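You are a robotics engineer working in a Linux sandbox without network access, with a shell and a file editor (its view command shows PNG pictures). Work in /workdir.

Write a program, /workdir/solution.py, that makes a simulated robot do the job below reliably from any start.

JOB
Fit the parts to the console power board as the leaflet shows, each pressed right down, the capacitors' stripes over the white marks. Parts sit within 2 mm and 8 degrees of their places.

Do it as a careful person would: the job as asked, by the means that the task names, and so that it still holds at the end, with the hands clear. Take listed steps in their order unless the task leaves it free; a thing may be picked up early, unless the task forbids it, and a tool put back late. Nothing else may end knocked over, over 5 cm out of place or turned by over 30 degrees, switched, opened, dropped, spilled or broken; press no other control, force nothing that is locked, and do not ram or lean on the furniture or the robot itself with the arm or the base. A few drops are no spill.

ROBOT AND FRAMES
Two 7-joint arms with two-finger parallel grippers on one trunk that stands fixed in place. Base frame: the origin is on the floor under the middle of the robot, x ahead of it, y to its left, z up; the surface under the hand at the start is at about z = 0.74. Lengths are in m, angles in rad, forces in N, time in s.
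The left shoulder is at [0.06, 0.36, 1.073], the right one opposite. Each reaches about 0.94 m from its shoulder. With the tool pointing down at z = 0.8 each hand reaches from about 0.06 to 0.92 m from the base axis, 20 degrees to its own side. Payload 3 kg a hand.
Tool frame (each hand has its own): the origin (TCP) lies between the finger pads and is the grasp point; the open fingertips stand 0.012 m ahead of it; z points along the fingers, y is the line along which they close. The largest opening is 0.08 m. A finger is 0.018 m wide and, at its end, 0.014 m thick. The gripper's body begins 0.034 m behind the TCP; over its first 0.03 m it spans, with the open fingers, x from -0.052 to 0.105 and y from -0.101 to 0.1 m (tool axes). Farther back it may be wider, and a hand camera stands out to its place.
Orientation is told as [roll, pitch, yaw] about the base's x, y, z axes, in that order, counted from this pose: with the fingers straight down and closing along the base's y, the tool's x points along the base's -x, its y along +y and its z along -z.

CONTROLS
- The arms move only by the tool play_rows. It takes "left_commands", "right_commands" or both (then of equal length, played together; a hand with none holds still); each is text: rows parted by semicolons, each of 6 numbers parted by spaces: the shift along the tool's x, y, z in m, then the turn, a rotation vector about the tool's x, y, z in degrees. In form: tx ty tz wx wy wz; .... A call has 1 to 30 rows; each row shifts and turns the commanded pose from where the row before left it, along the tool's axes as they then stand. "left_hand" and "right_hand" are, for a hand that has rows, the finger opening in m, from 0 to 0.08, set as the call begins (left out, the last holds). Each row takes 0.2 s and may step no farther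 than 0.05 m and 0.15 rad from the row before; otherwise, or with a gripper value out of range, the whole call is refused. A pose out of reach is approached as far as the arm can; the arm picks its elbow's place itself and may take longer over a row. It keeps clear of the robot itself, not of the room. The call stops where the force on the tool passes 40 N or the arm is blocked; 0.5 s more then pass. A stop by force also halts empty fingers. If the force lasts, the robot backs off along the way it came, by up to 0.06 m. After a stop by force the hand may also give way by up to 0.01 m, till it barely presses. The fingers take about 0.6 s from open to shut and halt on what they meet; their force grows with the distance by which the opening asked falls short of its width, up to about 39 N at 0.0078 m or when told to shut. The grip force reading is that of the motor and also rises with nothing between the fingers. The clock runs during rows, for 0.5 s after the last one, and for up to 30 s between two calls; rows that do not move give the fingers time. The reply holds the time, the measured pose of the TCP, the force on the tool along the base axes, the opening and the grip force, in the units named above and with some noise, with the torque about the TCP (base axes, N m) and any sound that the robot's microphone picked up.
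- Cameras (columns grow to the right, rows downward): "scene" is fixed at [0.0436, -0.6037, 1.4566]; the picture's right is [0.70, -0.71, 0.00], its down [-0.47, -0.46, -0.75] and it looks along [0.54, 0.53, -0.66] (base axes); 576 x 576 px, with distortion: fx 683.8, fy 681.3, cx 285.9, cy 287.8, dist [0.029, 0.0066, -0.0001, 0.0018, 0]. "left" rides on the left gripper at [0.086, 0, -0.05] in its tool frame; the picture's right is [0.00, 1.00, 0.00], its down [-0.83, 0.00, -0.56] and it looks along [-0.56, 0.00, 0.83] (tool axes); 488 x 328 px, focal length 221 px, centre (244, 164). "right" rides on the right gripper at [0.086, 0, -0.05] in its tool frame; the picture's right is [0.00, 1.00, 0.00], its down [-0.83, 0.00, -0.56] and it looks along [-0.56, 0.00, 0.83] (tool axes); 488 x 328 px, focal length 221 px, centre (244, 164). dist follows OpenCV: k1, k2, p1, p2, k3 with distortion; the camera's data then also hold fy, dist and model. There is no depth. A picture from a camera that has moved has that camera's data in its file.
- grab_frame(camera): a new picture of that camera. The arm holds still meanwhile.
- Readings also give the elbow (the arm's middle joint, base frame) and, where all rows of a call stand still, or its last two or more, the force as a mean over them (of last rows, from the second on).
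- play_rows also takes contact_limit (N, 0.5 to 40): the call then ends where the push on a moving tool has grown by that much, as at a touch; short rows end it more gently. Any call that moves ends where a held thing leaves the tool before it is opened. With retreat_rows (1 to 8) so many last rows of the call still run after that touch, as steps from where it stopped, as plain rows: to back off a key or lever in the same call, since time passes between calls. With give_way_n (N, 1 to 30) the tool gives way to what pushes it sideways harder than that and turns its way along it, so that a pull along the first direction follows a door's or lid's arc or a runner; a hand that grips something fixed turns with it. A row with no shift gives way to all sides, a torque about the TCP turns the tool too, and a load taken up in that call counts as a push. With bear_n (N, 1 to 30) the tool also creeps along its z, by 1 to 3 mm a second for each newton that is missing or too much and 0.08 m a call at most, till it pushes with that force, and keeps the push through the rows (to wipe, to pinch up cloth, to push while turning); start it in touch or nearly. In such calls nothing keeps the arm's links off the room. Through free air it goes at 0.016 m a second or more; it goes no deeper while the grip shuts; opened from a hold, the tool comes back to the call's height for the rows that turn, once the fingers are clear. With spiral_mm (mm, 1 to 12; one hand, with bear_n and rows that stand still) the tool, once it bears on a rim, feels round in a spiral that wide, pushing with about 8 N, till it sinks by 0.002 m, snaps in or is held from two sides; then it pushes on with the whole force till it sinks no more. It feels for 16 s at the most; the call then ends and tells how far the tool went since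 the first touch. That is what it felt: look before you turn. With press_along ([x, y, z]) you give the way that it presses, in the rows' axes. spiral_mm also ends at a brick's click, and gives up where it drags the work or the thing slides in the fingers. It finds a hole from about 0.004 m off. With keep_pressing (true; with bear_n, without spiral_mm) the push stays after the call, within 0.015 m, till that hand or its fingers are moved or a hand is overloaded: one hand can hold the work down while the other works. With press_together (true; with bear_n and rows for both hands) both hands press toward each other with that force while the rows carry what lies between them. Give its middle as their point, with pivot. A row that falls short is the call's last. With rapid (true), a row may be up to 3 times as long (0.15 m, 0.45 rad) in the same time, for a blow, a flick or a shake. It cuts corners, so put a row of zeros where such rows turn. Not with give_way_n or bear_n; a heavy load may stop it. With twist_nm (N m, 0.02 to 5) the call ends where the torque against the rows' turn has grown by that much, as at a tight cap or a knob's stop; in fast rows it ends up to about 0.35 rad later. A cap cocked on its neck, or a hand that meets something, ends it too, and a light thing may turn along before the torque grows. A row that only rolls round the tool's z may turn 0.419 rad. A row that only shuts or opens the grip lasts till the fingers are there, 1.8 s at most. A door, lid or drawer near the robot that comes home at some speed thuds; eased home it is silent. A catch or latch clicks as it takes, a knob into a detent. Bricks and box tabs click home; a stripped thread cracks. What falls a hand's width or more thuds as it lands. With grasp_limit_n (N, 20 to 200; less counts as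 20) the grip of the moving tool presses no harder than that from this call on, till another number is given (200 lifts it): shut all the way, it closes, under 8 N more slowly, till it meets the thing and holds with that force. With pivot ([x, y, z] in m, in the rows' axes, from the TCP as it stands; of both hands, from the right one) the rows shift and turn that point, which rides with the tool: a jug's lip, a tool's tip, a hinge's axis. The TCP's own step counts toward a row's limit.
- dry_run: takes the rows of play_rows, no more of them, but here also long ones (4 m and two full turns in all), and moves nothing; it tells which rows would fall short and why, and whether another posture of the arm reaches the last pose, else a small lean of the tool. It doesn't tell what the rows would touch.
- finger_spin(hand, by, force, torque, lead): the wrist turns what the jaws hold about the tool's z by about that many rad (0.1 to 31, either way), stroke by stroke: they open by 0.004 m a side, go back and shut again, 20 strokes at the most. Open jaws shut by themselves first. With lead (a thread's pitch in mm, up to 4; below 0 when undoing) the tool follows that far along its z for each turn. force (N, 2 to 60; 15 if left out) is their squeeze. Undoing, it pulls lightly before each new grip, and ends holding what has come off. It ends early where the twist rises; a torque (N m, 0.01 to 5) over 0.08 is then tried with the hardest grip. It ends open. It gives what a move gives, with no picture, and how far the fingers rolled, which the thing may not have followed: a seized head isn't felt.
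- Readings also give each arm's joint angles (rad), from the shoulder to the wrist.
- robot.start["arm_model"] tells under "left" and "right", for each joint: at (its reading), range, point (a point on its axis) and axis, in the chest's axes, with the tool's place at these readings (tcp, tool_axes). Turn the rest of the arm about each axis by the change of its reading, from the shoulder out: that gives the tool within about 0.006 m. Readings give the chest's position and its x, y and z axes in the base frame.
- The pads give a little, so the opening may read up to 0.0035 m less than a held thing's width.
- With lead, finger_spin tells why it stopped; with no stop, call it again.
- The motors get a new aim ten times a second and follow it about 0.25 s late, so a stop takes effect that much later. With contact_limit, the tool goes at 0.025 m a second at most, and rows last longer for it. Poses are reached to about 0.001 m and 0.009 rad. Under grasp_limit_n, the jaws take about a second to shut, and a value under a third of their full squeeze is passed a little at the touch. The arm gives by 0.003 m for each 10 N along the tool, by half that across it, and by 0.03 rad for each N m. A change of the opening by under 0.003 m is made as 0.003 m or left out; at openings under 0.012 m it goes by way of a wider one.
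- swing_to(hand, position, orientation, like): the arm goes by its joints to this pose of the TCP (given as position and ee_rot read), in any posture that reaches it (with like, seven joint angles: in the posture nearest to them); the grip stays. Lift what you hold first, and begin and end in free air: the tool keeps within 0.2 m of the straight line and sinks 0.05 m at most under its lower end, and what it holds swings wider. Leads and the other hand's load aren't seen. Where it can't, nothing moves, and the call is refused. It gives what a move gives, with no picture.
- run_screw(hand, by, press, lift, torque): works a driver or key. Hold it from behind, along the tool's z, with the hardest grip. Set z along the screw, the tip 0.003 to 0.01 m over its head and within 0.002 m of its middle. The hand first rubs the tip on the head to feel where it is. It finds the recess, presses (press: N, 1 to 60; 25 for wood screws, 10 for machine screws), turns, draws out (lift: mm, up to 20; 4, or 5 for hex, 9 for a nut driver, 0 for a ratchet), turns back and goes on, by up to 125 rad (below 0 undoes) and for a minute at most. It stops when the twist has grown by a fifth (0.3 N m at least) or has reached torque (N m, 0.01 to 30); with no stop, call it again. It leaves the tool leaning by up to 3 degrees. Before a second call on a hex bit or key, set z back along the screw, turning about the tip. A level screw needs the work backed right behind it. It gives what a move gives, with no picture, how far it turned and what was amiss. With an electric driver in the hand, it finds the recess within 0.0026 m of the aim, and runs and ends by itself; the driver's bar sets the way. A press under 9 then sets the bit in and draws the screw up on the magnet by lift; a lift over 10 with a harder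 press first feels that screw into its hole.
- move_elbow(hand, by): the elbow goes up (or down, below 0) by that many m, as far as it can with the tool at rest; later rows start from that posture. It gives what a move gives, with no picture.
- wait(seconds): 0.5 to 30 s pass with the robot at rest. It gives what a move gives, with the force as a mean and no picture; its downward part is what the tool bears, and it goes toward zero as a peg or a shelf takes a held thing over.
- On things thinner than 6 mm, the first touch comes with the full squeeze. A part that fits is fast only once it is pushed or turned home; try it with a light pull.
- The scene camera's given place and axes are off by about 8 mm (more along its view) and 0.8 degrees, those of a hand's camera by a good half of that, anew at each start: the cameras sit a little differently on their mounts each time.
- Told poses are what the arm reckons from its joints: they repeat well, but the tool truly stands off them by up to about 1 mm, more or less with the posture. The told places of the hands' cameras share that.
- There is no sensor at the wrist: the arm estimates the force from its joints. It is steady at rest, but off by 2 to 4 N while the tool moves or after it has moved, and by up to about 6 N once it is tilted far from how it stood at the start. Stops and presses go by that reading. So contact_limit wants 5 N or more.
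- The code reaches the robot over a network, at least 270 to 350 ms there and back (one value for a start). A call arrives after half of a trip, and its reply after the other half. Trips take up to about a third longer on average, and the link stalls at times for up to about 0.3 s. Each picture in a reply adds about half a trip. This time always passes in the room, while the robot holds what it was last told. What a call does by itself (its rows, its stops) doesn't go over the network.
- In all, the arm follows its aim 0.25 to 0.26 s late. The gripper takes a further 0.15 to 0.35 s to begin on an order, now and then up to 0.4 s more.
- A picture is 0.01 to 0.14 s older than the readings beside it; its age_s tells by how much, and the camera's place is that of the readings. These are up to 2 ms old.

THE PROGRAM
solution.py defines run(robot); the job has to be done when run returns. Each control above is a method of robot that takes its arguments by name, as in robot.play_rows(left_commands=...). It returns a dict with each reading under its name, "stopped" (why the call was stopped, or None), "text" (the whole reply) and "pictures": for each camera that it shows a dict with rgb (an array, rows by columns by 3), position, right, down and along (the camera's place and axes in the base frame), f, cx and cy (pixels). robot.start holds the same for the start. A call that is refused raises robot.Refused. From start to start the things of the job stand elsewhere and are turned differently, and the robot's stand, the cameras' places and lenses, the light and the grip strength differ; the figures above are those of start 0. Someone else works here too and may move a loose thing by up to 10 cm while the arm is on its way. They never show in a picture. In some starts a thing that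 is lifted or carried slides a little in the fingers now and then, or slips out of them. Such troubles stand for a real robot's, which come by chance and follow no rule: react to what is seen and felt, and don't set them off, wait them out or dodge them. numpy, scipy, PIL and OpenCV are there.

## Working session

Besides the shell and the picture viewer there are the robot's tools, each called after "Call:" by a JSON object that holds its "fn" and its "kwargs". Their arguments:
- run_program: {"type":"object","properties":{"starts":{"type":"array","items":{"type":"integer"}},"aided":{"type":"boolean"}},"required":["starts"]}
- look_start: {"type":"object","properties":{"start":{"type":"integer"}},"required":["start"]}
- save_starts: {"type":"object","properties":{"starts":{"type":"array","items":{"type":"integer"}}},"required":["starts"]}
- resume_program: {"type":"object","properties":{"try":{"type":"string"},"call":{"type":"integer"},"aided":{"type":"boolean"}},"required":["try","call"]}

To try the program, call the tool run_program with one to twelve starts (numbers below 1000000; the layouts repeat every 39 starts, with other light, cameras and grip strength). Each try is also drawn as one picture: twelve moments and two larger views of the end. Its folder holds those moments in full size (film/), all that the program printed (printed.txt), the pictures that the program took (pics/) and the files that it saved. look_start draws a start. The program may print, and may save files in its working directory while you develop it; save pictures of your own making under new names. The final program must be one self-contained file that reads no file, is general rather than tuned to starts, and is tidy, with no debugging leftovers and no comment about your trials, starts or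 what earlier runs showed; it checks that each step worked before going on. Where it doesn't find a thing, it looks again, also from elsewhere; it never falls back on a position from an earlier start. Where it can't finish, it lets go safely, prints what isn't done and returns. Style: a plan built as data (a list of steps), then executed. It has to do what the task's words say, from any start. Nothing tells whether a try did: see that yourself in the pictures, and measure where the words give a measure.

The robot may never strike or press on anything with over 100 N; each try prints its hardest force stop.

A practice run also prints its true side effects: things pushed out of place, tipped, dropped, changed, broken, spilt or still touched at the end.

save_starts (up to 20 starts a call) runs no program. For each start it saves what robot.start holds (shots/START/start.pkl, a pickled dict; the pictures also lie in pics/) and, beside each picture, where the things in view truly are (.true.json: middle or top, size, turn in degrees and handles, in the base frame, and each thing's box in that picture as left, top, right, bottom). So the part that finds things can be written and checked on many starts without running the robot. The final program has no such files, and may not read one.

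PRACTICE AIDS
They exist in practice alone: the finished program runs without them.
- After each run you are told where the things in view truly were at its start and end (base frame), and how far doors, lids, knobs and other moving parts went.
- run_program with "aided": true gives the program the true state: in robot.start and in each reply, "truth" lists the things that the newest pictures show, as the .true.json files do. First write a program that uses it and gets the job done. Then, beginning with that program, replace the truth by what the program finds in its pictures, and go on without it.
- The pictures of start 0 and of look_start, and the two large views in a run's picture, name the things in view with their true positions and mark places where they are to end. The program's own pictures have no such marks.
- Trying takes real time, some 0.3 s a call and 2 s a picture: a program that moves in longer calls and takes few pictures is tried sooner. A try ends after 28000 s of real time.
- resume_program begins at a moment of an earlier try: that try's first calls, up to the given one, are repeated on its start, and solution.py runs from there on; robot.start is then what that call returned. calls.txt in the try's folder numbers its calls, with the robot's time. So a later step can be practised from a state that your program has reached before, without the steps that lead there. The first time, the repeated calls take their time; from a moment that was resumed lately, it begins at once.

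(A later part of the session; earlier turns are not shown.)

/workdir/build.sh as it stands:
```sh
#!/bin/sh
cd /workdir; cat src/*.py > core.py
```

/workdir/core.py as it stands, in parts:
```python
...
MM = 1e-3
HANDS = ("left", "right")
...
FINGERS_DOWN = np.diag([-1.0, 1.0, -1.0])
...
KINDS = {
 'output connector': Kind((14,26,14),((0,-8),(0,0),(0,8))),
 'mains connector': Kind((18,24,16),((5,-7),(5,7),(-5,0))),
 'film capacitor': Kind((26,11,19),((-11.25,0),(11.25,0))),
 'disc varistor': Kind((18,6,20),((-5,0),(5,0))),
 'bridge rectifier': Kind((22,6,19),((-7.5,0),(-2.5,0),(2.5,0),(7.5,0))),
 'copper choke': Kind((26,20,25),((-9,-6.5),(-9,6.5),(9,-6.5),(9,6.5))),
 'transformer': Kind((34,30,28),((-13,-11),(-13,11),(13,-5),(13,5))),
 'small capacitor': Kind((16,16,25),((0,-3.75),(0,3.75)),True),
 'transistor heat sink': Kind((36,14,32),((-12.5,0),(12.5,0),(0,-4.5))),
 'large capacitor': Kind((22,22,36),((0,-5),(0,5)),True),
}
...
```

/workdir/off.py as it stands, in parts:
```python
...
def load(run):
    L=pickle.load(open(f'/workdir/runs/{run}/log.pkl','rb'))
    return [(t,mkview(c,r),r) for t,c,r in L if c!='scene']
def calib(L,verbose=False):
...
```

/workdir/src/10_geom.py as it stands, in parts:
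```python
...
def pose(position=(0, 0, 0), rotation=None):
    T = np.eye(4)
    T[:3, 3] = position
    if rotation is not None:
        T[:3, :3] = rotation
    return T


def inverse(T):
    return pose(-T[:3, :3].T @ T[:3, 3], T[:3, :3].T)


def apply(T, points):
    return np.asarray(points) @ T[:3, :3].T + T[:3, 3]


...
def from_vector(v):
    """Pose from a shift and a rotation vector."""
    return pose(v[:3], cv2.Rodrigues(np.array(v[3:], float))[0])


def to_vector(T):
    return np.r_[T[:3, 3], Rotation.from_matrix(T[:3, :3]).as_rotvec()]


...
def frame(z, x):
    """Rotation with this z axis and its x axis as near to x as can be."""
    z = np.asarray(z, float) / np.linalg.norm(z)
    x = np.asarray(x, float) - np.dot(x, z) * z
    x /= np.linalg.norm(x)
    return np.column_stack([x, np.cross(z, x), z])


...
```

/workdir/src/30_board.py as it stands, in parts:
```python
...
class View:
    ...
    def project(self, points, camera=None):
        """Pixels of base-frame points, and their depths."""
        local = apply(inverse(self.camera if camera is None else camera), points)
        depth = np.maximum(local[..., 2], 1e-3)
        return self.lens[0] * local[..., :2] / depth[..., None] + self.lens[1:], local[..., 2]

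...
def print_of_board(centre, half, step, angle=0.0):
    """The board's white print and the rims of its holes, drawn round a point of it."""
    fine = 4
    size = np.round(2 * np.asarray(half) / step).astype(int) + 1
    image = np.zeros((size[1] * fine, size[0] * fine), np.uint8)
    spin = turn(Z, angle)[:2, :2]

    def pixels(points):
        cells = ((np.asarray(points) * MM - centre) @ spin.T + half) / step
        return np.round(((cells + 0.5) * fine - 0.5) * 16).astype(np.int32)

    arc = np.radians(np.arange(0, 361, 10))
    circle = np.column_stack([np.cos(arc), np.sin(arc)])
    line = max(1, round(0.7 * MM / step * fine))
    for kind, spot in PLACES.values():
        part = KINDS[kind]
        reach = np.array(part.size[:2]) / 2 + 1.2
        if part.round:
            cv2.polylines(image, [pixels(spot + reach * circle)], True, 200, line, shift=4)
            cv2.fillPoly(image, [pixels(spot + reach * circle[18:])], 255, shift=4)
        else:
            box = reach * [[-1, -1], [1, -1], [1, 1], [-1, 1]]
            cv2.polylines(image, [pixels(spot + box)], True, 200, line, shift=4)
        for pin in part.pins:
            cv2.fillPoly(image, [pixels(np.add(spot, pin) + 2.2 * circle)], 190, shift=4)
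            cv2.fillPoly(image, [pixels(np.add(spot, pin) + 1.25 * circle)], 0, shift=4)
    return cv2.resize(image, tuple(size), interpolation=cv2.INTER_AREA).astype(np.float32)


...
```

View /workdir/v/a.png

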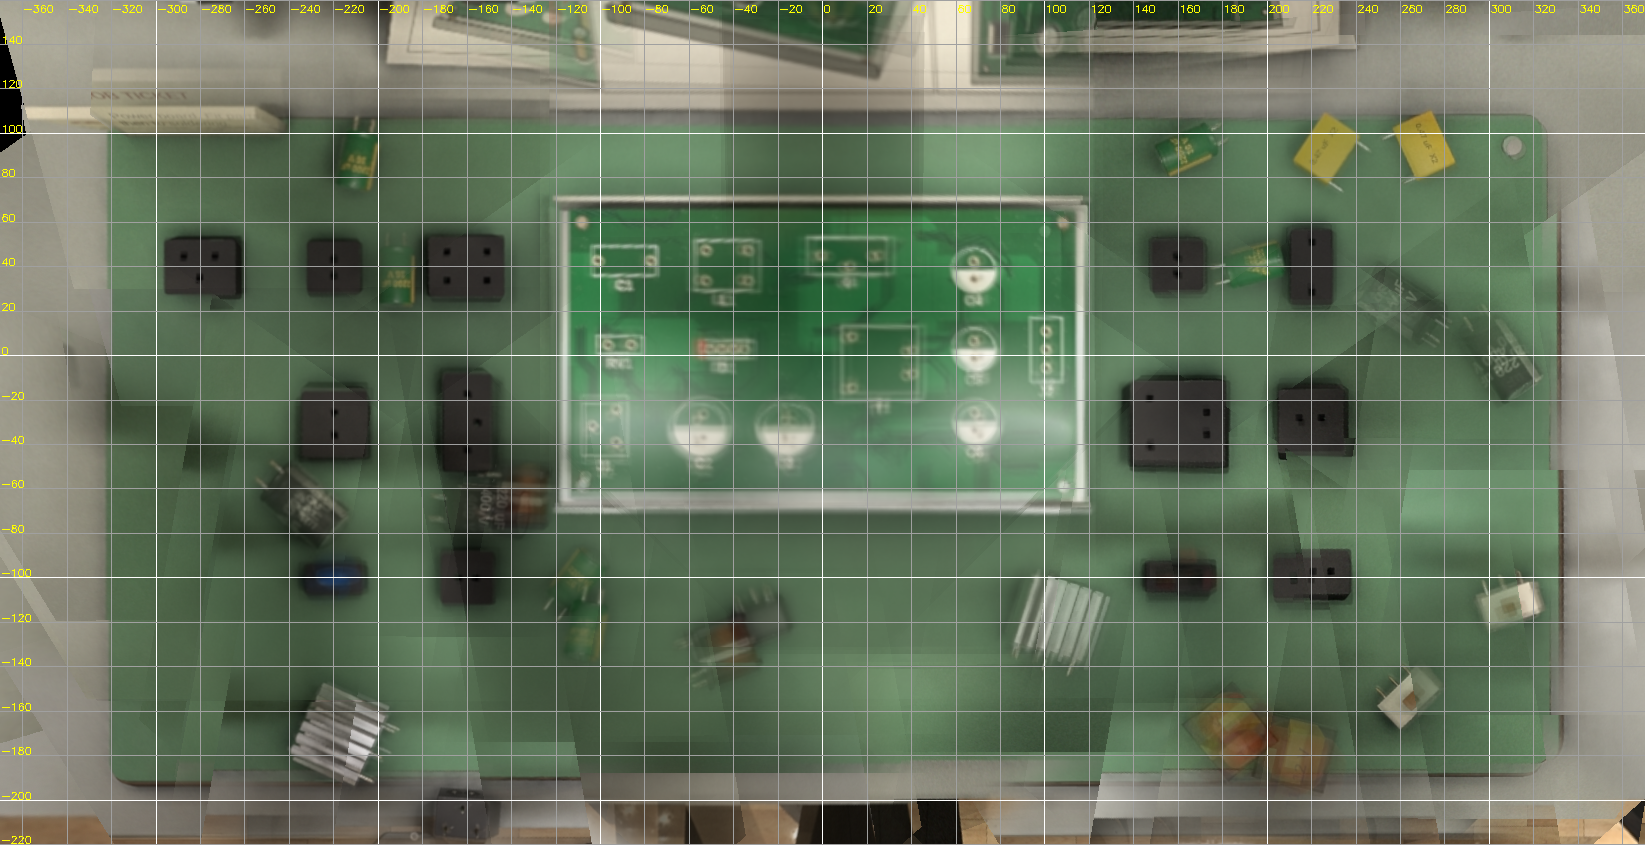

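```bash
cd /workdir
cat > src/20_models.py <<'E'

# -------------------------------------------------------------------------- shapes of things

# Colour of each material beside the mat, and how much darker or brighter it may show.
MATERIALS = {
    "mat": ((0.75, 1.00, 0.74), 0.55, 1.2),
    "table": ((1.10, 1.10, 1.08), 0.6, 1.2),
    "black": ((0.50, 0.48, 0.49), 0.3, 1.4),
    "white": ((1.65, 1.60, 1.45), 0.5, 1.15),
    "metal": ((1.35, 1.33, 1.28), 0.5, 1.5),
    "pin": ((1.40, 1.35, 1.18), 0.55, 1.5),
    "mirror": ((1.10, 1.20, 1.05), 0.5, 1.6),
    "yellow": ((1.50, 1.22, 0.25), 0.5, 1.25),
    "gold": ((1.25, 1.10, 0.50), 0.5, 1.25),
    "red": ((1.35, 0.38, 0.35), 0.5, 1.25),
    "copper": ((1.05, 0.45, 0.15), 0.45, 1.3),
    "brown": ((1.15, 0.80, 0.50), 0.5, 1.2),
    "blue": ((0.35, 0.70, 1.25), 0.45, 1.25),
    "green": ((0.36, 0.80, 0.42), 0.45, 1.25),
    "stripe": ((1.30, 1.30, 1.20), 0.5, 1.25),
    "white print": ((0.90, 0.88, 0.85), 0.5, 1.3),
    "gold print": ((0.75, 0.92, 0.45), 0.5, 1.25),
    "finger": ((1.30, 1.30, 1.30), 0.35, 1.5),
}
PIN_LENGTH = 7.0


def prism(axis, outline, low, high, material, ends=None, smooth=False):
    """Faces of a convex prism; the outline runs anticlockwise in the two axes after `axis`.

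    A face is (corners, material, group); the faces of a group are taken to shade alike."""
    outline = np.asarray(outline, float)
    lower, upper = (np.roll(np.column_stack([np.full(len(outline), h), outline]), axis, 1) for h in (low, high))
    faces = [(upper, ends or material, None), (lower[::-1], material, None)]
    for i in range(len(outline)):
        corners = np.array([lower[i - 1], lower[i], upper[i], upper[i - 1]])
        faces.append((corners, material, "round" if smooth else None))
    return faces


def box(x, y, z, material):
    """Faces of a box; a side given as one number reaches that far both ways."""
    (x0, x1), (y0, y1), (z0, z1) = ((-s, s) if np.isscalar(s) else s for s in (x, y, z))
    return prism(2, [(x0, y0), (x1, y0), (x1, y1), (x0, y1)], z0, z1, material)


def ring(radius, count, centre=(0, 0)):
    arc = 2 * np.pi * (np.arange(count) + 0.5) / count
    return np.add(centre, radius * np.column_stack([np.cos(arc), np.sin(arc)]))


def rounded(half_a, half_b, radius, centre=(0, 0)):
    corners = ring(radius * 1.03, 12)
    return corners + np.sign(corners) * (half_a - radius, half_b - radius) + centre


def sleeve_print(radius, middle, spread, low, high, material):
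    """A patch on the side of an upright can, `spread` degrees to both sides of `middle`."""
    arc = np.radians(np.linspace(middle - spread, middle + spread, 7))
    rim = (radius + 0.1) * np.column_stack([np.cos(arc), np.sin(arc)])
    return [(np.array([[*a, low], [*b, low], [*b, high], [*a, high]]), material, f"print {middle}")
            for a, b in zip(rim, rim[1:])]


def can(radius, height, sleeve, stripe, text):
    return (prism(2, ring(radius, 24), 0, height, sleeve, smooth=True)
            + prism(2, ring(0.8 * radius, 12), height, height + 0.1, "mirror")[:1]
            + sleeve_print(radius, -90, 25, 0.14 * height, height, stripe)
            + sleeve_print(radius, 0, 42, 0.48 * height, 0.8 * height, text)
            + sleeve_print(radius, 180, 42, 0.48 * height, 0.8 * height, text))


class Shape:
    """Faces made ready for drawing."""

    def __init__(self, faces):
        self.corners = np.vstack([corners for corners, _, _ in faces]) * MM
        ends = np.cumsum([len(corners) for corners, _, _ in faces])
        self.spans = list(zip(np.r_[0, ends[:-1]], ends))
        normals = np.array([np.cross(c[1] - c[0], c[2] - c[1]) for c, _, _ in faces], float)
        self.normals = normals / np.linalg.norm(normals, axis=1, keepdims=True)
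        self.anchors = self.corners[[first for first, _ in self.spans]]
        keys = [(material, group or tuple(np.round(normal, 1) + 0))
                for (_, material, group), normal in zip(faces, self.normals)]
        groups = list(dict.fromkeys(keys))
        self.labels = np.array([groups.index(key) + 1 for key in keys])
        self.materials = [material for material, _ in groups]


@dataclass
class Kind:
    """One kind of part: the size of its body, its pins and its looks."""
    size: tuple
    pins: tuple
    faces: list
    round: bool = False
    either_way: bool = False        # it looks and fits the same after half a turn

    def __post_init__(self):
        legs = [(corners, material, "round") for pin in self.pins for corners, material, _ in
                prism(2, ring(0.8, 6, pin), 0.4 - PIN_LENGTH, 0, "pin")]
        self.shape = Shape(self.faces + legs)
        self.middle = np.array([0, 0, self.size[2] / 2]) * MM


KINDS = {
    "output connector": Kind(
        (14, 26, 14), ((0, -8), (0, 0), (0, 8)),
        box(7, 13, (0, 14), "white") + box((7, 7.4), 3.5, (6.5, 11.5), "brown")),
    "mains connector": Kind(
        (18, 24, 16), ((5, -7), (5, 7), (-5, 0)),
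        box(9, 12, (0, 16), "black")),
    "film capacitor": Kind(
        (26, 11, 19), ((-11.25, 0), (11.25, 0)),
        box(13, 5.5, (0, 19), "yellow"), either_way=True),
    "disc varistor": Kind(
        (18, 6, 20), ((-5, 0), (5, 0)),
        prism(1, ring(9, 16, (11, 0)), -2, 2, "blue", smooth=True)
        + prism(1, ring(7.8, 16, (11, 0)), -3, 3, "blue", smooth=True)
        + box((-6, -4), 1, (0, 5), "blue") + box((4, 6), 1, (0, 5), "blue"), either_way=True),
    "bridge rectifier": Kind(
        (22, 6, 19), ((-7.5, 0), (-2.5, 0), (2.5, 0), (7.5, 0)),
        prism(1, [(0, -11), (15, -11), (19, -7), (19, 11), (0, 11)], -2.5, 2.5, "black")
        + box((-6.5, -0.5), 2.2, (18.9, 19.1), "red")),
    "copper choke": Kind(
        (26, 20, 25), ((-9, -6.5), (-9, 6.5), (9, -6.5), (9, 6.5)),
        box(13, 10, (0, 2.5), "black") + box((-12, -9.5), 7, (2.5, 24), "black")
        + box((9.5, 12), 7, (2.5, 24), "black") + box(1.2, 10, (2.5, 25), "white")
        + prism(0, ring(9, 16, (0, 14)), -9.5, 9.5, "copper", smooth=True), either_way=True),
    "transformer": Kind(
        (34, 30, 28), ((-13, -11), (-13, 11), (13, -5), (13, 5)),
        box(17, 15, (0, 3), "black") + prism(2, rounded(16, 10.5, 4), 3, 24, "red", smooth=True)
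        + box(6, 15, (3, 28), "yellow") + box((-13.5, -9), 6.5, (23.9, 24.1), "white")),
    "small capacitor": Kind(
        (16, 16, 25), ((0, -3.75), (0, 3.75)),
        can(8, 25, "green", "gold", "gold print"), round=True),
    "transistor heat sink": Kind(
        (36, 16, 32), ((-12.5, 0), (12.5, 0), (0, -4.5)),
        box(18, (-2, 1), (0, 32), "metal") + box(6, (-7, -2), (3, 19), "black")
        + [face for x in np.linspace(-17.3, 17.3, 7) for face in box((x - 0.7, x + 0.7), (1, 9), (0, 32), "metal")]),
    "large capacitor": Kind(
        (22, 22, 36), ((0, -5), (0, 5)),
        can(11, 36, "black", "stripe", "white print"), round=True),
}

# The footprints printed on the board, from the middle of its upper face.
PLACES = {
    "J2": ("output connector", (99, 2)),
    "J1": ("mains connector", (-96, -34)),
    "C1": ("film capacitor", (-88, 40)),
    "RV1": ("disc varistor", (-90, 4)),
    "D1": ("bridge rectifier", (-44, 2)),
    "L1": ("copper choke", (-44, 38)),
    "T1": ("transformer", (26, -4)),
    "C4": ("small capacitor", (68, 36)),
    "C5": ("small capacitor", (68, 2)),
    "C6": ("small capacitor", (68, -32)),
    "Q1": ("transistor heat sink", (12, 42)),
    "C2": ("large capacitor", (-54, -34)),
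    "C3": ("large capacitor", (-16, -34)),
}


def finger_shape(opening):
    """Both fingers in the tool frame."""
    faces = []
    for side in (1, -1):
        for outline, half, material in (
                ([(0, -5.8), (7.5, -5.8), (7.5, 12), (0, 12)], 8.7, "black"),
                ([(7.5, -5.8), (15, -5.8), (13.5, 12), (7.5, 12)], 8.7, "finger"),
                ([(19, -26), (26, -26), (15, -5.8), (7.5, -5.8)], 9.5, "finger"),
                ([(19, -40), (26, -40), (26, -26), (19, -26)], 10.5, "finger")):
            outline = (np.array(outline) + (opening / MM / 2, 0)) * (side, 1)
            faces += prism(0, outline[::side], -half, half, material)
    return Shape(faces)

E
cat > src/40_fit.py <<'E'

# ----------------------------------------------------------------- fitting shapes to pictures


def draw(shape, local, lens, window, fine=1):
    """Labels and inverse depths of a shape, posed in a camera's frame, in a window of pixels."""
    left, top, width, height = window
    f = lens[0] * fine
    centre = (lens[1:] - (left, top) + 0.5) * fine - 0.5
    corners = apply(local, shape.corners)
    pixels = f * corners[:, :2] / np.maximum(corners[:, 2:], 5e-3) + centre
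    fixed = np.round(pixels * 16).astype(np.int32)
    normals = shape.normals @ local[:3, :3].T
    levels = np.sum(normals * apply(local, shape.anchors), axis=1)
    labels = np.zeros((height * fine, width * fine), np.uint8)
    nearness = np.zeros(labels.shape, np.float32)
    columns = ((np.arange(width * fine) - centre[0]) / f).astype(np.float32)
    rows = ((np.arange(height * fine) - centre[1]) / f).astype(np.float32)
    for index in np.flatnonzero(levels < -2e-4):
        outline = fixed[slice(*shape.spans[index])]
        x0, y0 = np.maximum(outline.min(0) >> 4, 0)
        x1, y1 = np.minimum((outline.max(0) >> 4) + 2, labels.shape[::-1])
        if x1 <= x0 or y1 <= y0:
            continue
        mask = np.zeros((y1 - y0, x1 - x0), np.uint8)
        cv2.fillConvexPoly(mask, outline - (x0 << 4, y0 << 4), 1, shift=4)
        a, b, c = (normals[index] / levels[index]).astype(np.float32)
        near = (a * columns[x0:x1] + c) + (b * rows[y0:y1])[:, None]
        front = (near > nearness[y0:y1, x0:x1]) & mask.view(bool)
        np.copyto(nearness[y0:y1, x0:x1], near, where=front)
        np.copyto(labels[y0:y1, x0:x1], np.uint8(shape.labels[index]), where=front)
    return labels, nearness


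def blurred(image, sigma):
    return cv2.GaussianBlur(image, (0, 0), sigma, borderType=cv2.BORDER_REPLICATE)


def filled_in(image, known, sigma):
    """The image smoothed over its known pixels and carried on into the others."""
    weight = known.astype(np.float32)
    stack = np.dstack([image * weight[..., None], weight])
    total = blurred(stack, sigma)
    for share in (1e-2, 1e-4, 1e-6):
        stack = cv2.resize(stack, None, fx=0.4, fy=0.4, interpolation=cv2.INTER_AREA)
        total += share * cv2.resize(blurred(stack, sigma), weight.shape[::-1], interpolation=cv2.INTER_LINEAR)
        if min(stack.shape[:2]) < 3:
            break
    return total[..., :-1] / (total[..., -1:] + 1e-12)


def contrast(change, colour):
    """A change of colour in units of what shading and grain can cause: brightness and two hues."""
    level = colour.mean(-1) + 0.02
    step = change.mean(-1)
    hue = change - (step / level)[..., None] * colour
    hue_spread = 0.06 + 0.06 * level
    return np.stack([step / (0.05 + 0.13 * level), (hue[..., 0] - hue[..., 1]) / hue_spread,
                     (hue[..., 2] - 0.5 * (hue[..., 0] + hue[..., 1])) / (1.4 * hue_spread)], -1)


def mismatch(seen, expected):
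    """From 0 for like colours to 1 for unlike ones."""
    square = np.sum(contrast(seen - expected, expected) ** 2, -1)
    return square / (square + 4)


def nearest_shade(seen, material, play=0.0):
    """The colour nearest to the one seen that the material can have."""
    colour, darkest, brightest = MATERIALS[material]
    colour = np.array(colour, np.float32)
    shade = np.clip(seen.mean(-1, keepdims=True) / colour.mean(), darkest, brightest)
    limit = play * shade * colour.mean()
    return shade * colour + np.clip(seen - shade * colour, -limit, limit)


def colours(view):
    """The picture with the camera's cast and exposure taken out, the mat serving as a grey card."""
    if "colours" not in view.cache:
        rgb = view.rgb.astype(np.float32)
        smooth = blurred(rgb, 2)[::4, ::4].reshape(-1, 3) + 1
        ratios = smooth / smooth[:, 1:2]
        green = (np.abs(ratios[:, 0] - 0.75) < 0.14) & (np.abs(ratios[:, 2] - 0.74) < 0.17) & (smooth[:, 1] > 30)
        gain = np.median(ratios[green], 0) / MATERIALS["mat"][0] * np.percentile(smooth[green, 1], 60)
        view.cache["colours"] = (rgb / gain).astype(np.float32)
    return view.cache["colours"]


def finger_nearness(view, tool, opening):
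    """Inverse depth of a hand's fingers over the whole picture, drawn a little too large."""
    window = (0, 0, *view.rgb.shape[1::-1])
    nearness = draw(finger_shape(opening), inverse(view.camera) @ tool, view.lens, window)[1]
    return cv2.dilate(nearness, np.ones((3, 3), np.uint8))


def hidden_by(view):
    if "hidden" not in view.cache:
        view.cache["hidden"] = finger_nearness(view, view.tool, view.opening)
    return view.cache["hidden"]


def compare(shape, T, view, soften=0.0, steps=True):
    """How well a posed shape explains a picture.

    Returns the area (mm2) that it explains better than the surroundings would, the area that it
    covers, and the normal equations for a step of the pose in the base frame."""
    fine = 2 if soften else 3
    sigma = np.hypot(0.75, soften)
    rim = int(1.5 + 1.5 * sigma)
    local = inverse(view.camera) @ T
    pixels, depths = view.project(apply(T, shape.corners))
    x0, y0 = np.maximum(pixels.min(0) - rim - 5, 0).astype(int)
    x1, y1 = np.minimum(pixels.max(0) + rim + 6, view.rgb.shape[1::-1]).astype(int)
    if depths.min() < 0.03 or x1 - x0 < 20 or y1 - y0 < 20:
        return 0.0, 0.0, np.zeros((6, 6)), np.zeros(6)
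    size = (x1 - x0, y1 - y0)
    labels, nearness = draw(shape, local, view.lens, (x0, y0, *size), fine)
    sharp = colours(view)[y0:y1, x0:x1]
    seen = blurred(sharp, soften) if soften else sharp
    coarse = labels[fine // 2::fine, fine // 2::fine]
    nearness = nearness[fine // 2::fine, fine // 2::fine]
    around = np.ones((2 * rim + 1,) * 2, np.uint8)
    reach = cv2.dilate(nearness, around)
    nearness = np.where(nearness > 0, cv2.dilate(nearness, around[:3, :3]), reach)
    usable = (reach > 0) & ~(hidden_by(view)[y0:y1, x0:x1] > nearness)

    inner = cv2.erode(coarse, around[:3, :3]) == cv2.dilate(coarse, around[:3, :3])
    weight = ((0.03 + inner) * usable).ravel()
    count = len(shape.materials) + 1
    total = np.bincount(coarse.ravel(), weight, count) + 1e-6
    means = np.column_stack([np.bincount(coarse.ravel(), weight * sharp[..., c].ravel(), count) for c in range(3)])
    table = np.zeros((count, 4), np.float32)
    for label, material in enumerate(shape.materials, 1):
        table[label] = (*nearest_shade(means[label] / total[label], material, 0.07), 1)
    layer = blurred(cv2.resize(table[labels], size, interpolation=cv2.INTER_AREA), sigma)
    behind = filled_in(sharp, reach == 0, 2.0)[usable]
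    seen, cover = seen[usable], layer[usable][:, 3]
    expected = layer[usable][:, :3] + (1 - cover[:, None]) * behind
    depth = 1 / nearness[usable]
    cell = (depth / view.lens[0] / MM) ** 2
    gain = np.sum(cell * (mismatch(seen, behind) - mismatch(seen, expected)))
    if not steps:
        return gain, np.sum(cell * cover), None, None

    rows, columns = np.nonzero(usable)
    rays = np.column_stack([(columns + x0 - view.lens[1]) / view.lens[0],
                            (rows + y0 - view.lens[2]) / view.lens[0], np.ones(len(rows))])
    slopes = []
    for dx, dy in ((1, 0), (0, 1)):
        slope = cv2.Sobel(layer, cv2.CV_32F, dx, dy, ksize=1, scale=0.5)[usable]
        slopes.append(contrast(slope[:, :3] - slope[:, 3:] * behind, expected))
    error = contrast(seen - expected, expected)
    trust = 1 / (1 + np.sum(error ** 2, -1) / 4)
    along = np.stack([slopes[0], slopes[1], -slopes[0] * rays[:, :1] - slopes[1] * rays[:, 1:2]], -1)
    along = -(along * (view.lens[0] / depth)[:, None, None]) @ view.camera[:3, :3].T
    lever = apply(view.camera, rays * depth[:, None]) - apply(T, shape.corners.mean(0))
    jacobian = np.concatenate([along, np.cross(lever[:, None], along)], -1)
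    jacobian = (jacobian * np.sqrt(trust)[:, None, None]).reshape(-1, 6)
    error = (error * np.sqrt(trust)[:, None]).ravel()
    return gain, np.sum(cell * cover), jacobian.T @ jacobian, jacobian.T @ error


def fit_shape(shape, T, views, spread=(5, 5, 3, 15, 15, 30), axes=np.eye(3), stages=(2, 2, 2, 1, 1, 1, 0, 0, 0, 0)):
    """The pose near T at which a shape fits the pictures best, and the gain and cover per picture.

    `spread` is the doubt about T along and about the given axes, in mm and degrees."""
    centre = shape.corners.mean(0)
    basis = np.kron(np.eye(2), axes)
    scale = np.r_[np.array(spread[:3]) * MM, np.radians(spread[3:])]
    prior = basis @ np.diag(8 / scale ** 2) @ basis.T
    start = T
    for soften in stages:
        results = [compare(shape, T, view, soften) for view in views]
        off = np.r_[apply(T, centre) - apply(start, centre), to_vector(T @ inverse(start))[3:]]
        step = 1.4 * np.linalg.solve(sum(r[2] for r in results) + 1.4 * prior, sum(r[3] for r in results) - prior @ off)
        step /= max(1.0, np.linalg.norm(step[:3]) / (2 * MM), np.linalg.norm(step[3:]) / 0.2)
        T = pose(apply(T, centre)) @ from_vector(step) @ pose(-apply(T, centre)) @ T
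    return T, np.array([compare(shape, T, view, steps=False)[:2] for view in views])

E
./build.sh
cat >> off.py <<'E'
def overlay(v,items,centre,half=50,sc=4,plain=False):
    u=np.round(v.project(centre)[0]).astype(int); x0,y0=u[0]-half,u[1]-half
    M=np.array([[sc,0,(0.5-x0)*sc-0.5],[0,sc,(0.5-y0)*sc-0.5]],float)
    im=cv2.warpAffine(v.rgb,M,(2*half*sc,2*half*sc),flags=cv2.INTER_CUBIC)
    im=(255*(im/255.)**0.7).astype(np.uint8)[...,::-1].copy()
    if not plain:
      for shape,T in items:
        lab,_=draw(shape,inverse(v.camera)@T,v.lens,(x0,y0,2*half,2*half),sc)
        e=(lab!=np.roll(lab,1,0))|(lab!=np.roll(lab,1,1))
        im[e]=(0.35*im[e]+0.65*np.array((255,0,255))).astype(np.uint8)
    return cv2.rotate(im,cv2.ROTATE_180)
def sheet(ims,n,name='v/a.png'):
    ims=list(ims)
    while len(ims)%n: ims.append(np.zeros_like(ims[0]))
    cv2.imwrite('/workdir/'+name,np.vstack([np.hstack(ims[i:i+n]) for i in range(0,len(ims),n)]))
E
cat > t3.py <<'E'
from off import *
L=load('007_start10'); board,m,S=calib(L)
G=[(v,r) for t,v,r in L if t=='g']
ims=[]
def tool(r,h):
    rd=r['read']; return pose(rd[h+'_position'],Rotation.from_euler('xyz',rd[h+'_ee_rot']).as_matrix()@FINGERS_DOWN)
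body=Shape(box(21,101,(-97,-34),'black')+box((-52,-20),14,(-82,-43),'black')+box((70,105),14,(-70,-34),'black')+box((20,70),5,(-85,-55),'black')+box(45,45,(-160,-104),'black'))
for i in (2,3,5,8):
    v,r=G[i]; T=tool(r,'left')
    ims.append(overlay(v,[(finger_shape(r['read']['left_opening']),T),(body,T)],apply(T,[0,0,-0.06]),half=135,sc=2))
for i in (6,8):
    v,r=G[i]; T=tool(r,'left')
    ims.append(overlay(v,[(finger_shape(r['read']['left_opening']),T)],apply(T,[0,0,-0.01]),half=67,sc=4)); ims[-1]=cv2.resize(ims[-1],(540,540))
v=[v for t,v,r in L if t=='board'][3]
for y in (-0.055,0.055):
    ims.append(cv2.resize(overlay(v,[(finger_shape(v.opening),v.tool)],apply(v.tool,[0,y,-0.005]),half=67,sc=4),(540,540)))
L=load('005_start1'); board,m,S=calib(L)
v=[v for t,v,r in L if t=='board'][3]
ims.append(cv2.resize(overlay(v,[(finger_shape(v.opening),v.tool)],apply(v.tool,[0,y,-0.005]),half=67,sc=4),(540,540)))
sheet(ims,3)
E
python3 t3.py
```

```text
(no output)
```

View /workdir/v/a.png

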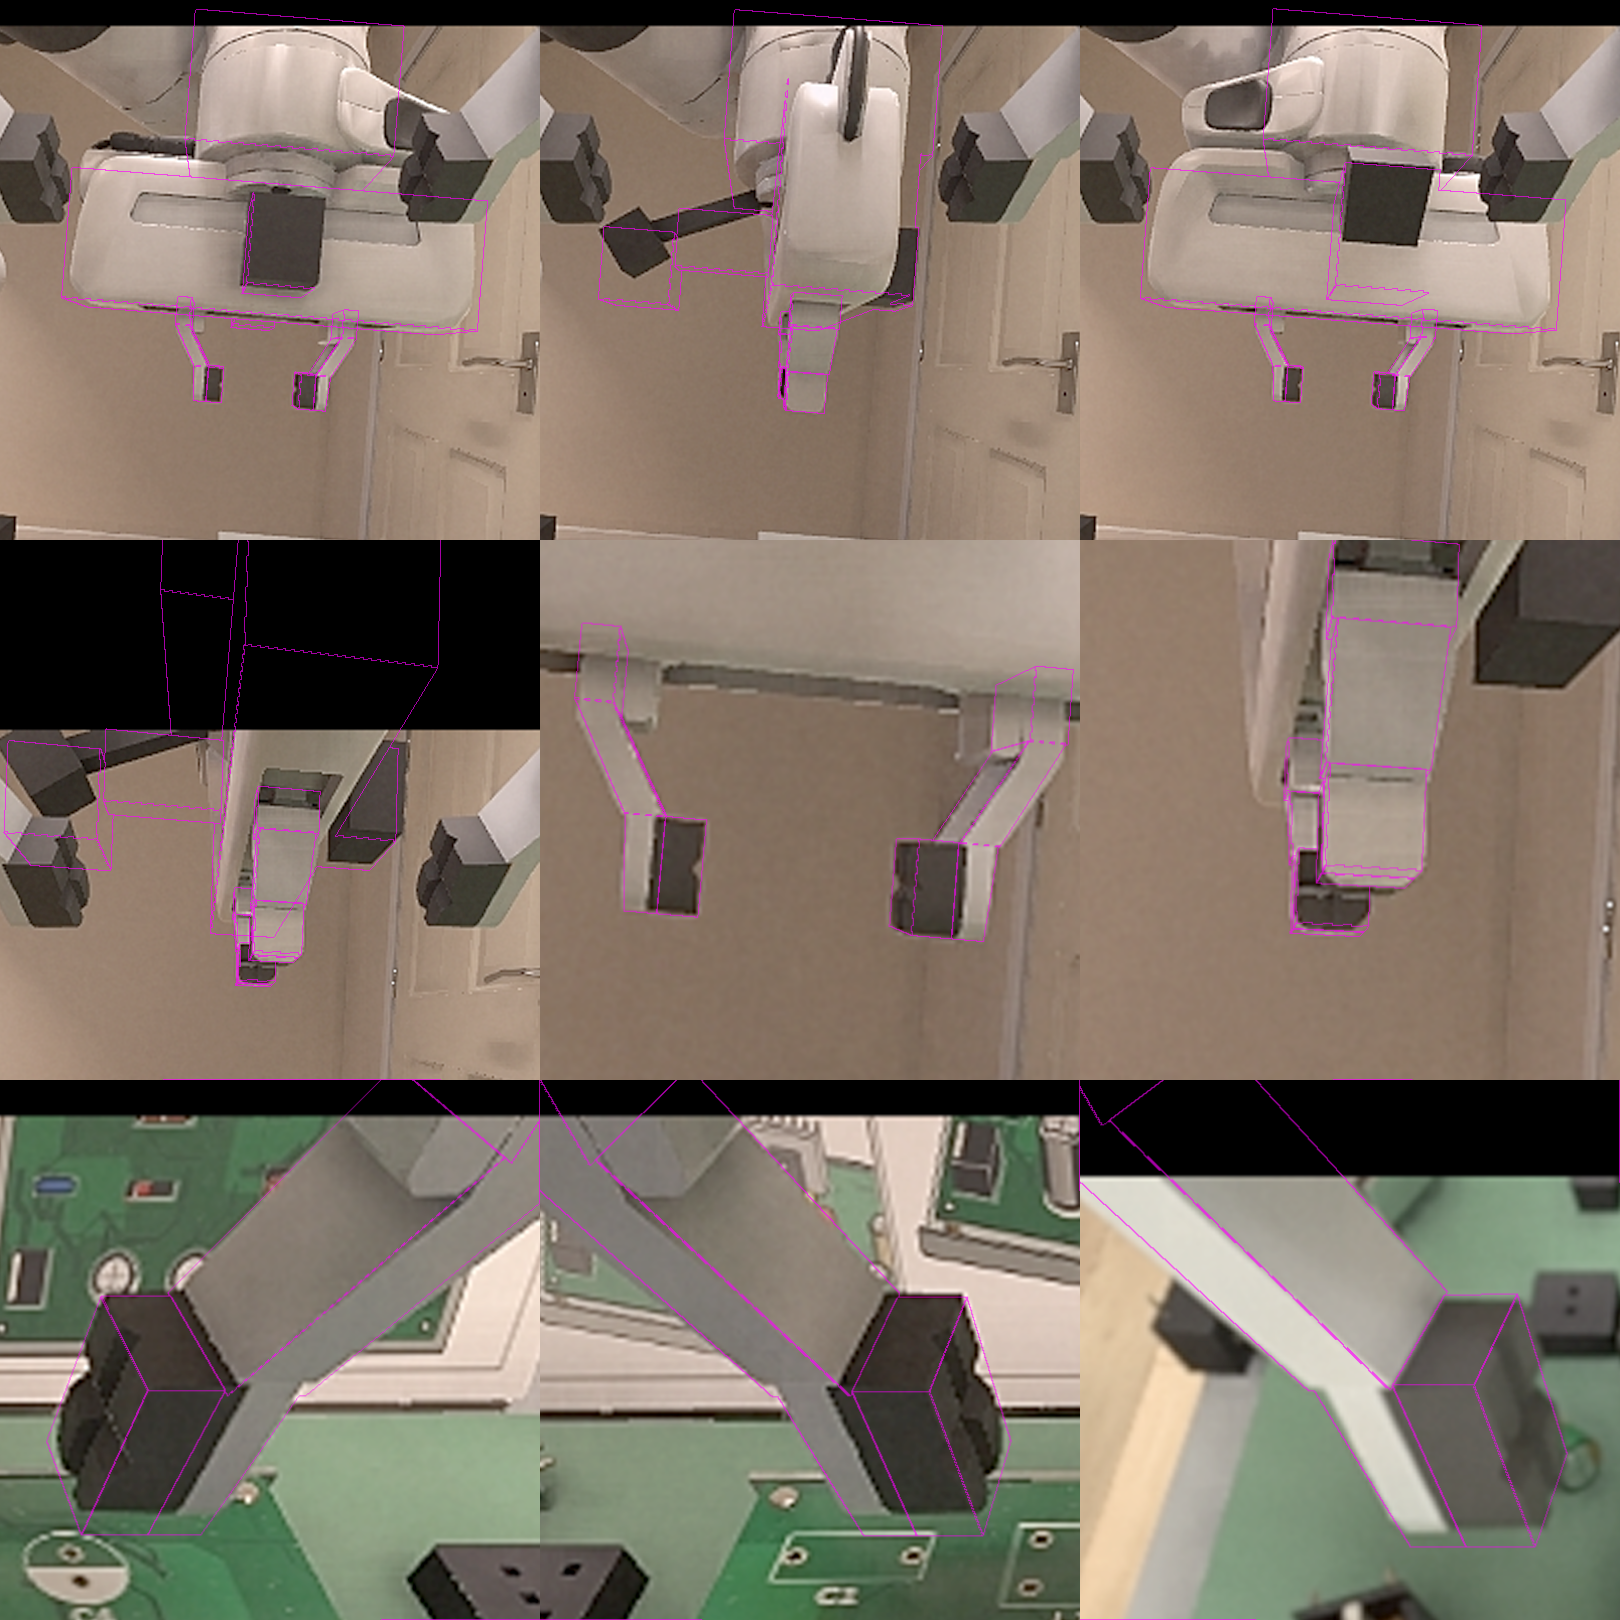

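```bash
cd /workdir; cat > t4.py <<'E'
from off import *
for run in ('005_start1','005_start16','007_start10','004_start6'):
  try: L=load(run)
  except Exception as e: continue
  for h in HANDS:
    out=[]
    for t,v,r in L:
        if v.hand!=h: continue
        sm=blurred(v.rgb.astype(np.float32),2)[::4,::4].reshape(-1,3)+1; ra=sm/sm[:,1:2]
        g=(np.abs(ra[:,0]-.75)<.14)&(np.abs(ra[:,2]-.74)<.17)&(sm[:,1]>30)
        out.append([*np.median(ra[g],0)[[0,2]],np.percentile(sm[g,1],60),v.rgb.mean()])
    if out:
        out=np.array(out); print(run,h,'ratio',out[:,:2].mean(0),out[:,:2].std(0).round(3),'\n   matG',out[:16,2].astype(int),'\n   mean',out[:16,3].astype(int))
out=[]
for s in range(40):
  d=pickle.load(open(f'shots/{s}/start.pkl','rb'))
  for h in HANDS:
    im=d['pictures'][h]['rgb']
    sm=blurred(im.astype(np.float32),2)[::4,::4].reshape(-1,3)+1; ra=sm/sm[:,1:2]
    g=(ra[:,0]<.93)&(ra[:,2]<.95)&(sm[:,1]>30)&(ra[:,0]>.55)
    if g.sum()>400: out.append([*np.median(ra[g],0)[[0,2]],np.median(sm[g,1]),im.mean()])
out=np.array(out); print(len(out)); print(np.percentile(out,[0,5,25,50,75,95,100],axis=0))
E
python3 t4.py
```

```text
005_start1 left ratio [0.78 0.77] [0.01 0.01] 
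   matG [111 132 104 142 101 116 107 120  84 111 104  97 104 103  96  98] 
   mean [ 96  99  92 123  87  96 103  96  75  86  80  77  85  84  77  82]
005_start1 right ratio [0.77 0.77] [0.01 0.01] 
   matG [122 154 131 120 119 137 147 126 144 130 126 144 142 142 115 130] 
   mean [105 114 106 112 100 114 128  99 119  94  99 118 102 116 103 105]
005_start16 left ratio [0.78 0.73] [0.   0.01] 
   matG [128 147 123 132 115 142 124 138  99 125 130 106 134 120 102 106] 
   mean [108 107 104 116  93 114 109 107  84  88 101  81  97  93  78  86]
005_start16 right ratio [0.76 0.73] [0.01 0.01] 
   matG [101 132 121 118 101 104 126 113 116 127 110 116 111 108  98 105] 
   mean [ 81  95  93 100  83  84 105  85  86  90  82 100  77  86  81  92]
007_start10 left ratio [0.78 0.75] [0. 0.] 
   matG [118 123 124 119] 
   mean [93 98 98 93]
007_start10 right ratio [0.85 0.76] [0. 0.] 
   matG [ 93 113 106  97 104 113 128 122 129 120 117 133 120 125 131] 
   mean [ 79  91  91  83  88  89 110 109 115 104 102 117 103 107 107]
80
[[  0.7    0.68  69.81  66.81]
 [  0.76   0.7   86.77  89.4 ]
 [  0.78   0.73  99.71 104.  ]
 [  0.79   0.75 108.82 113.21]
 [  0.81   0.77 120.37 125.22]
 [  0.83   0.8  134.64 138.17]
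 [  0.86   0.82 148.86 146.21]]
```

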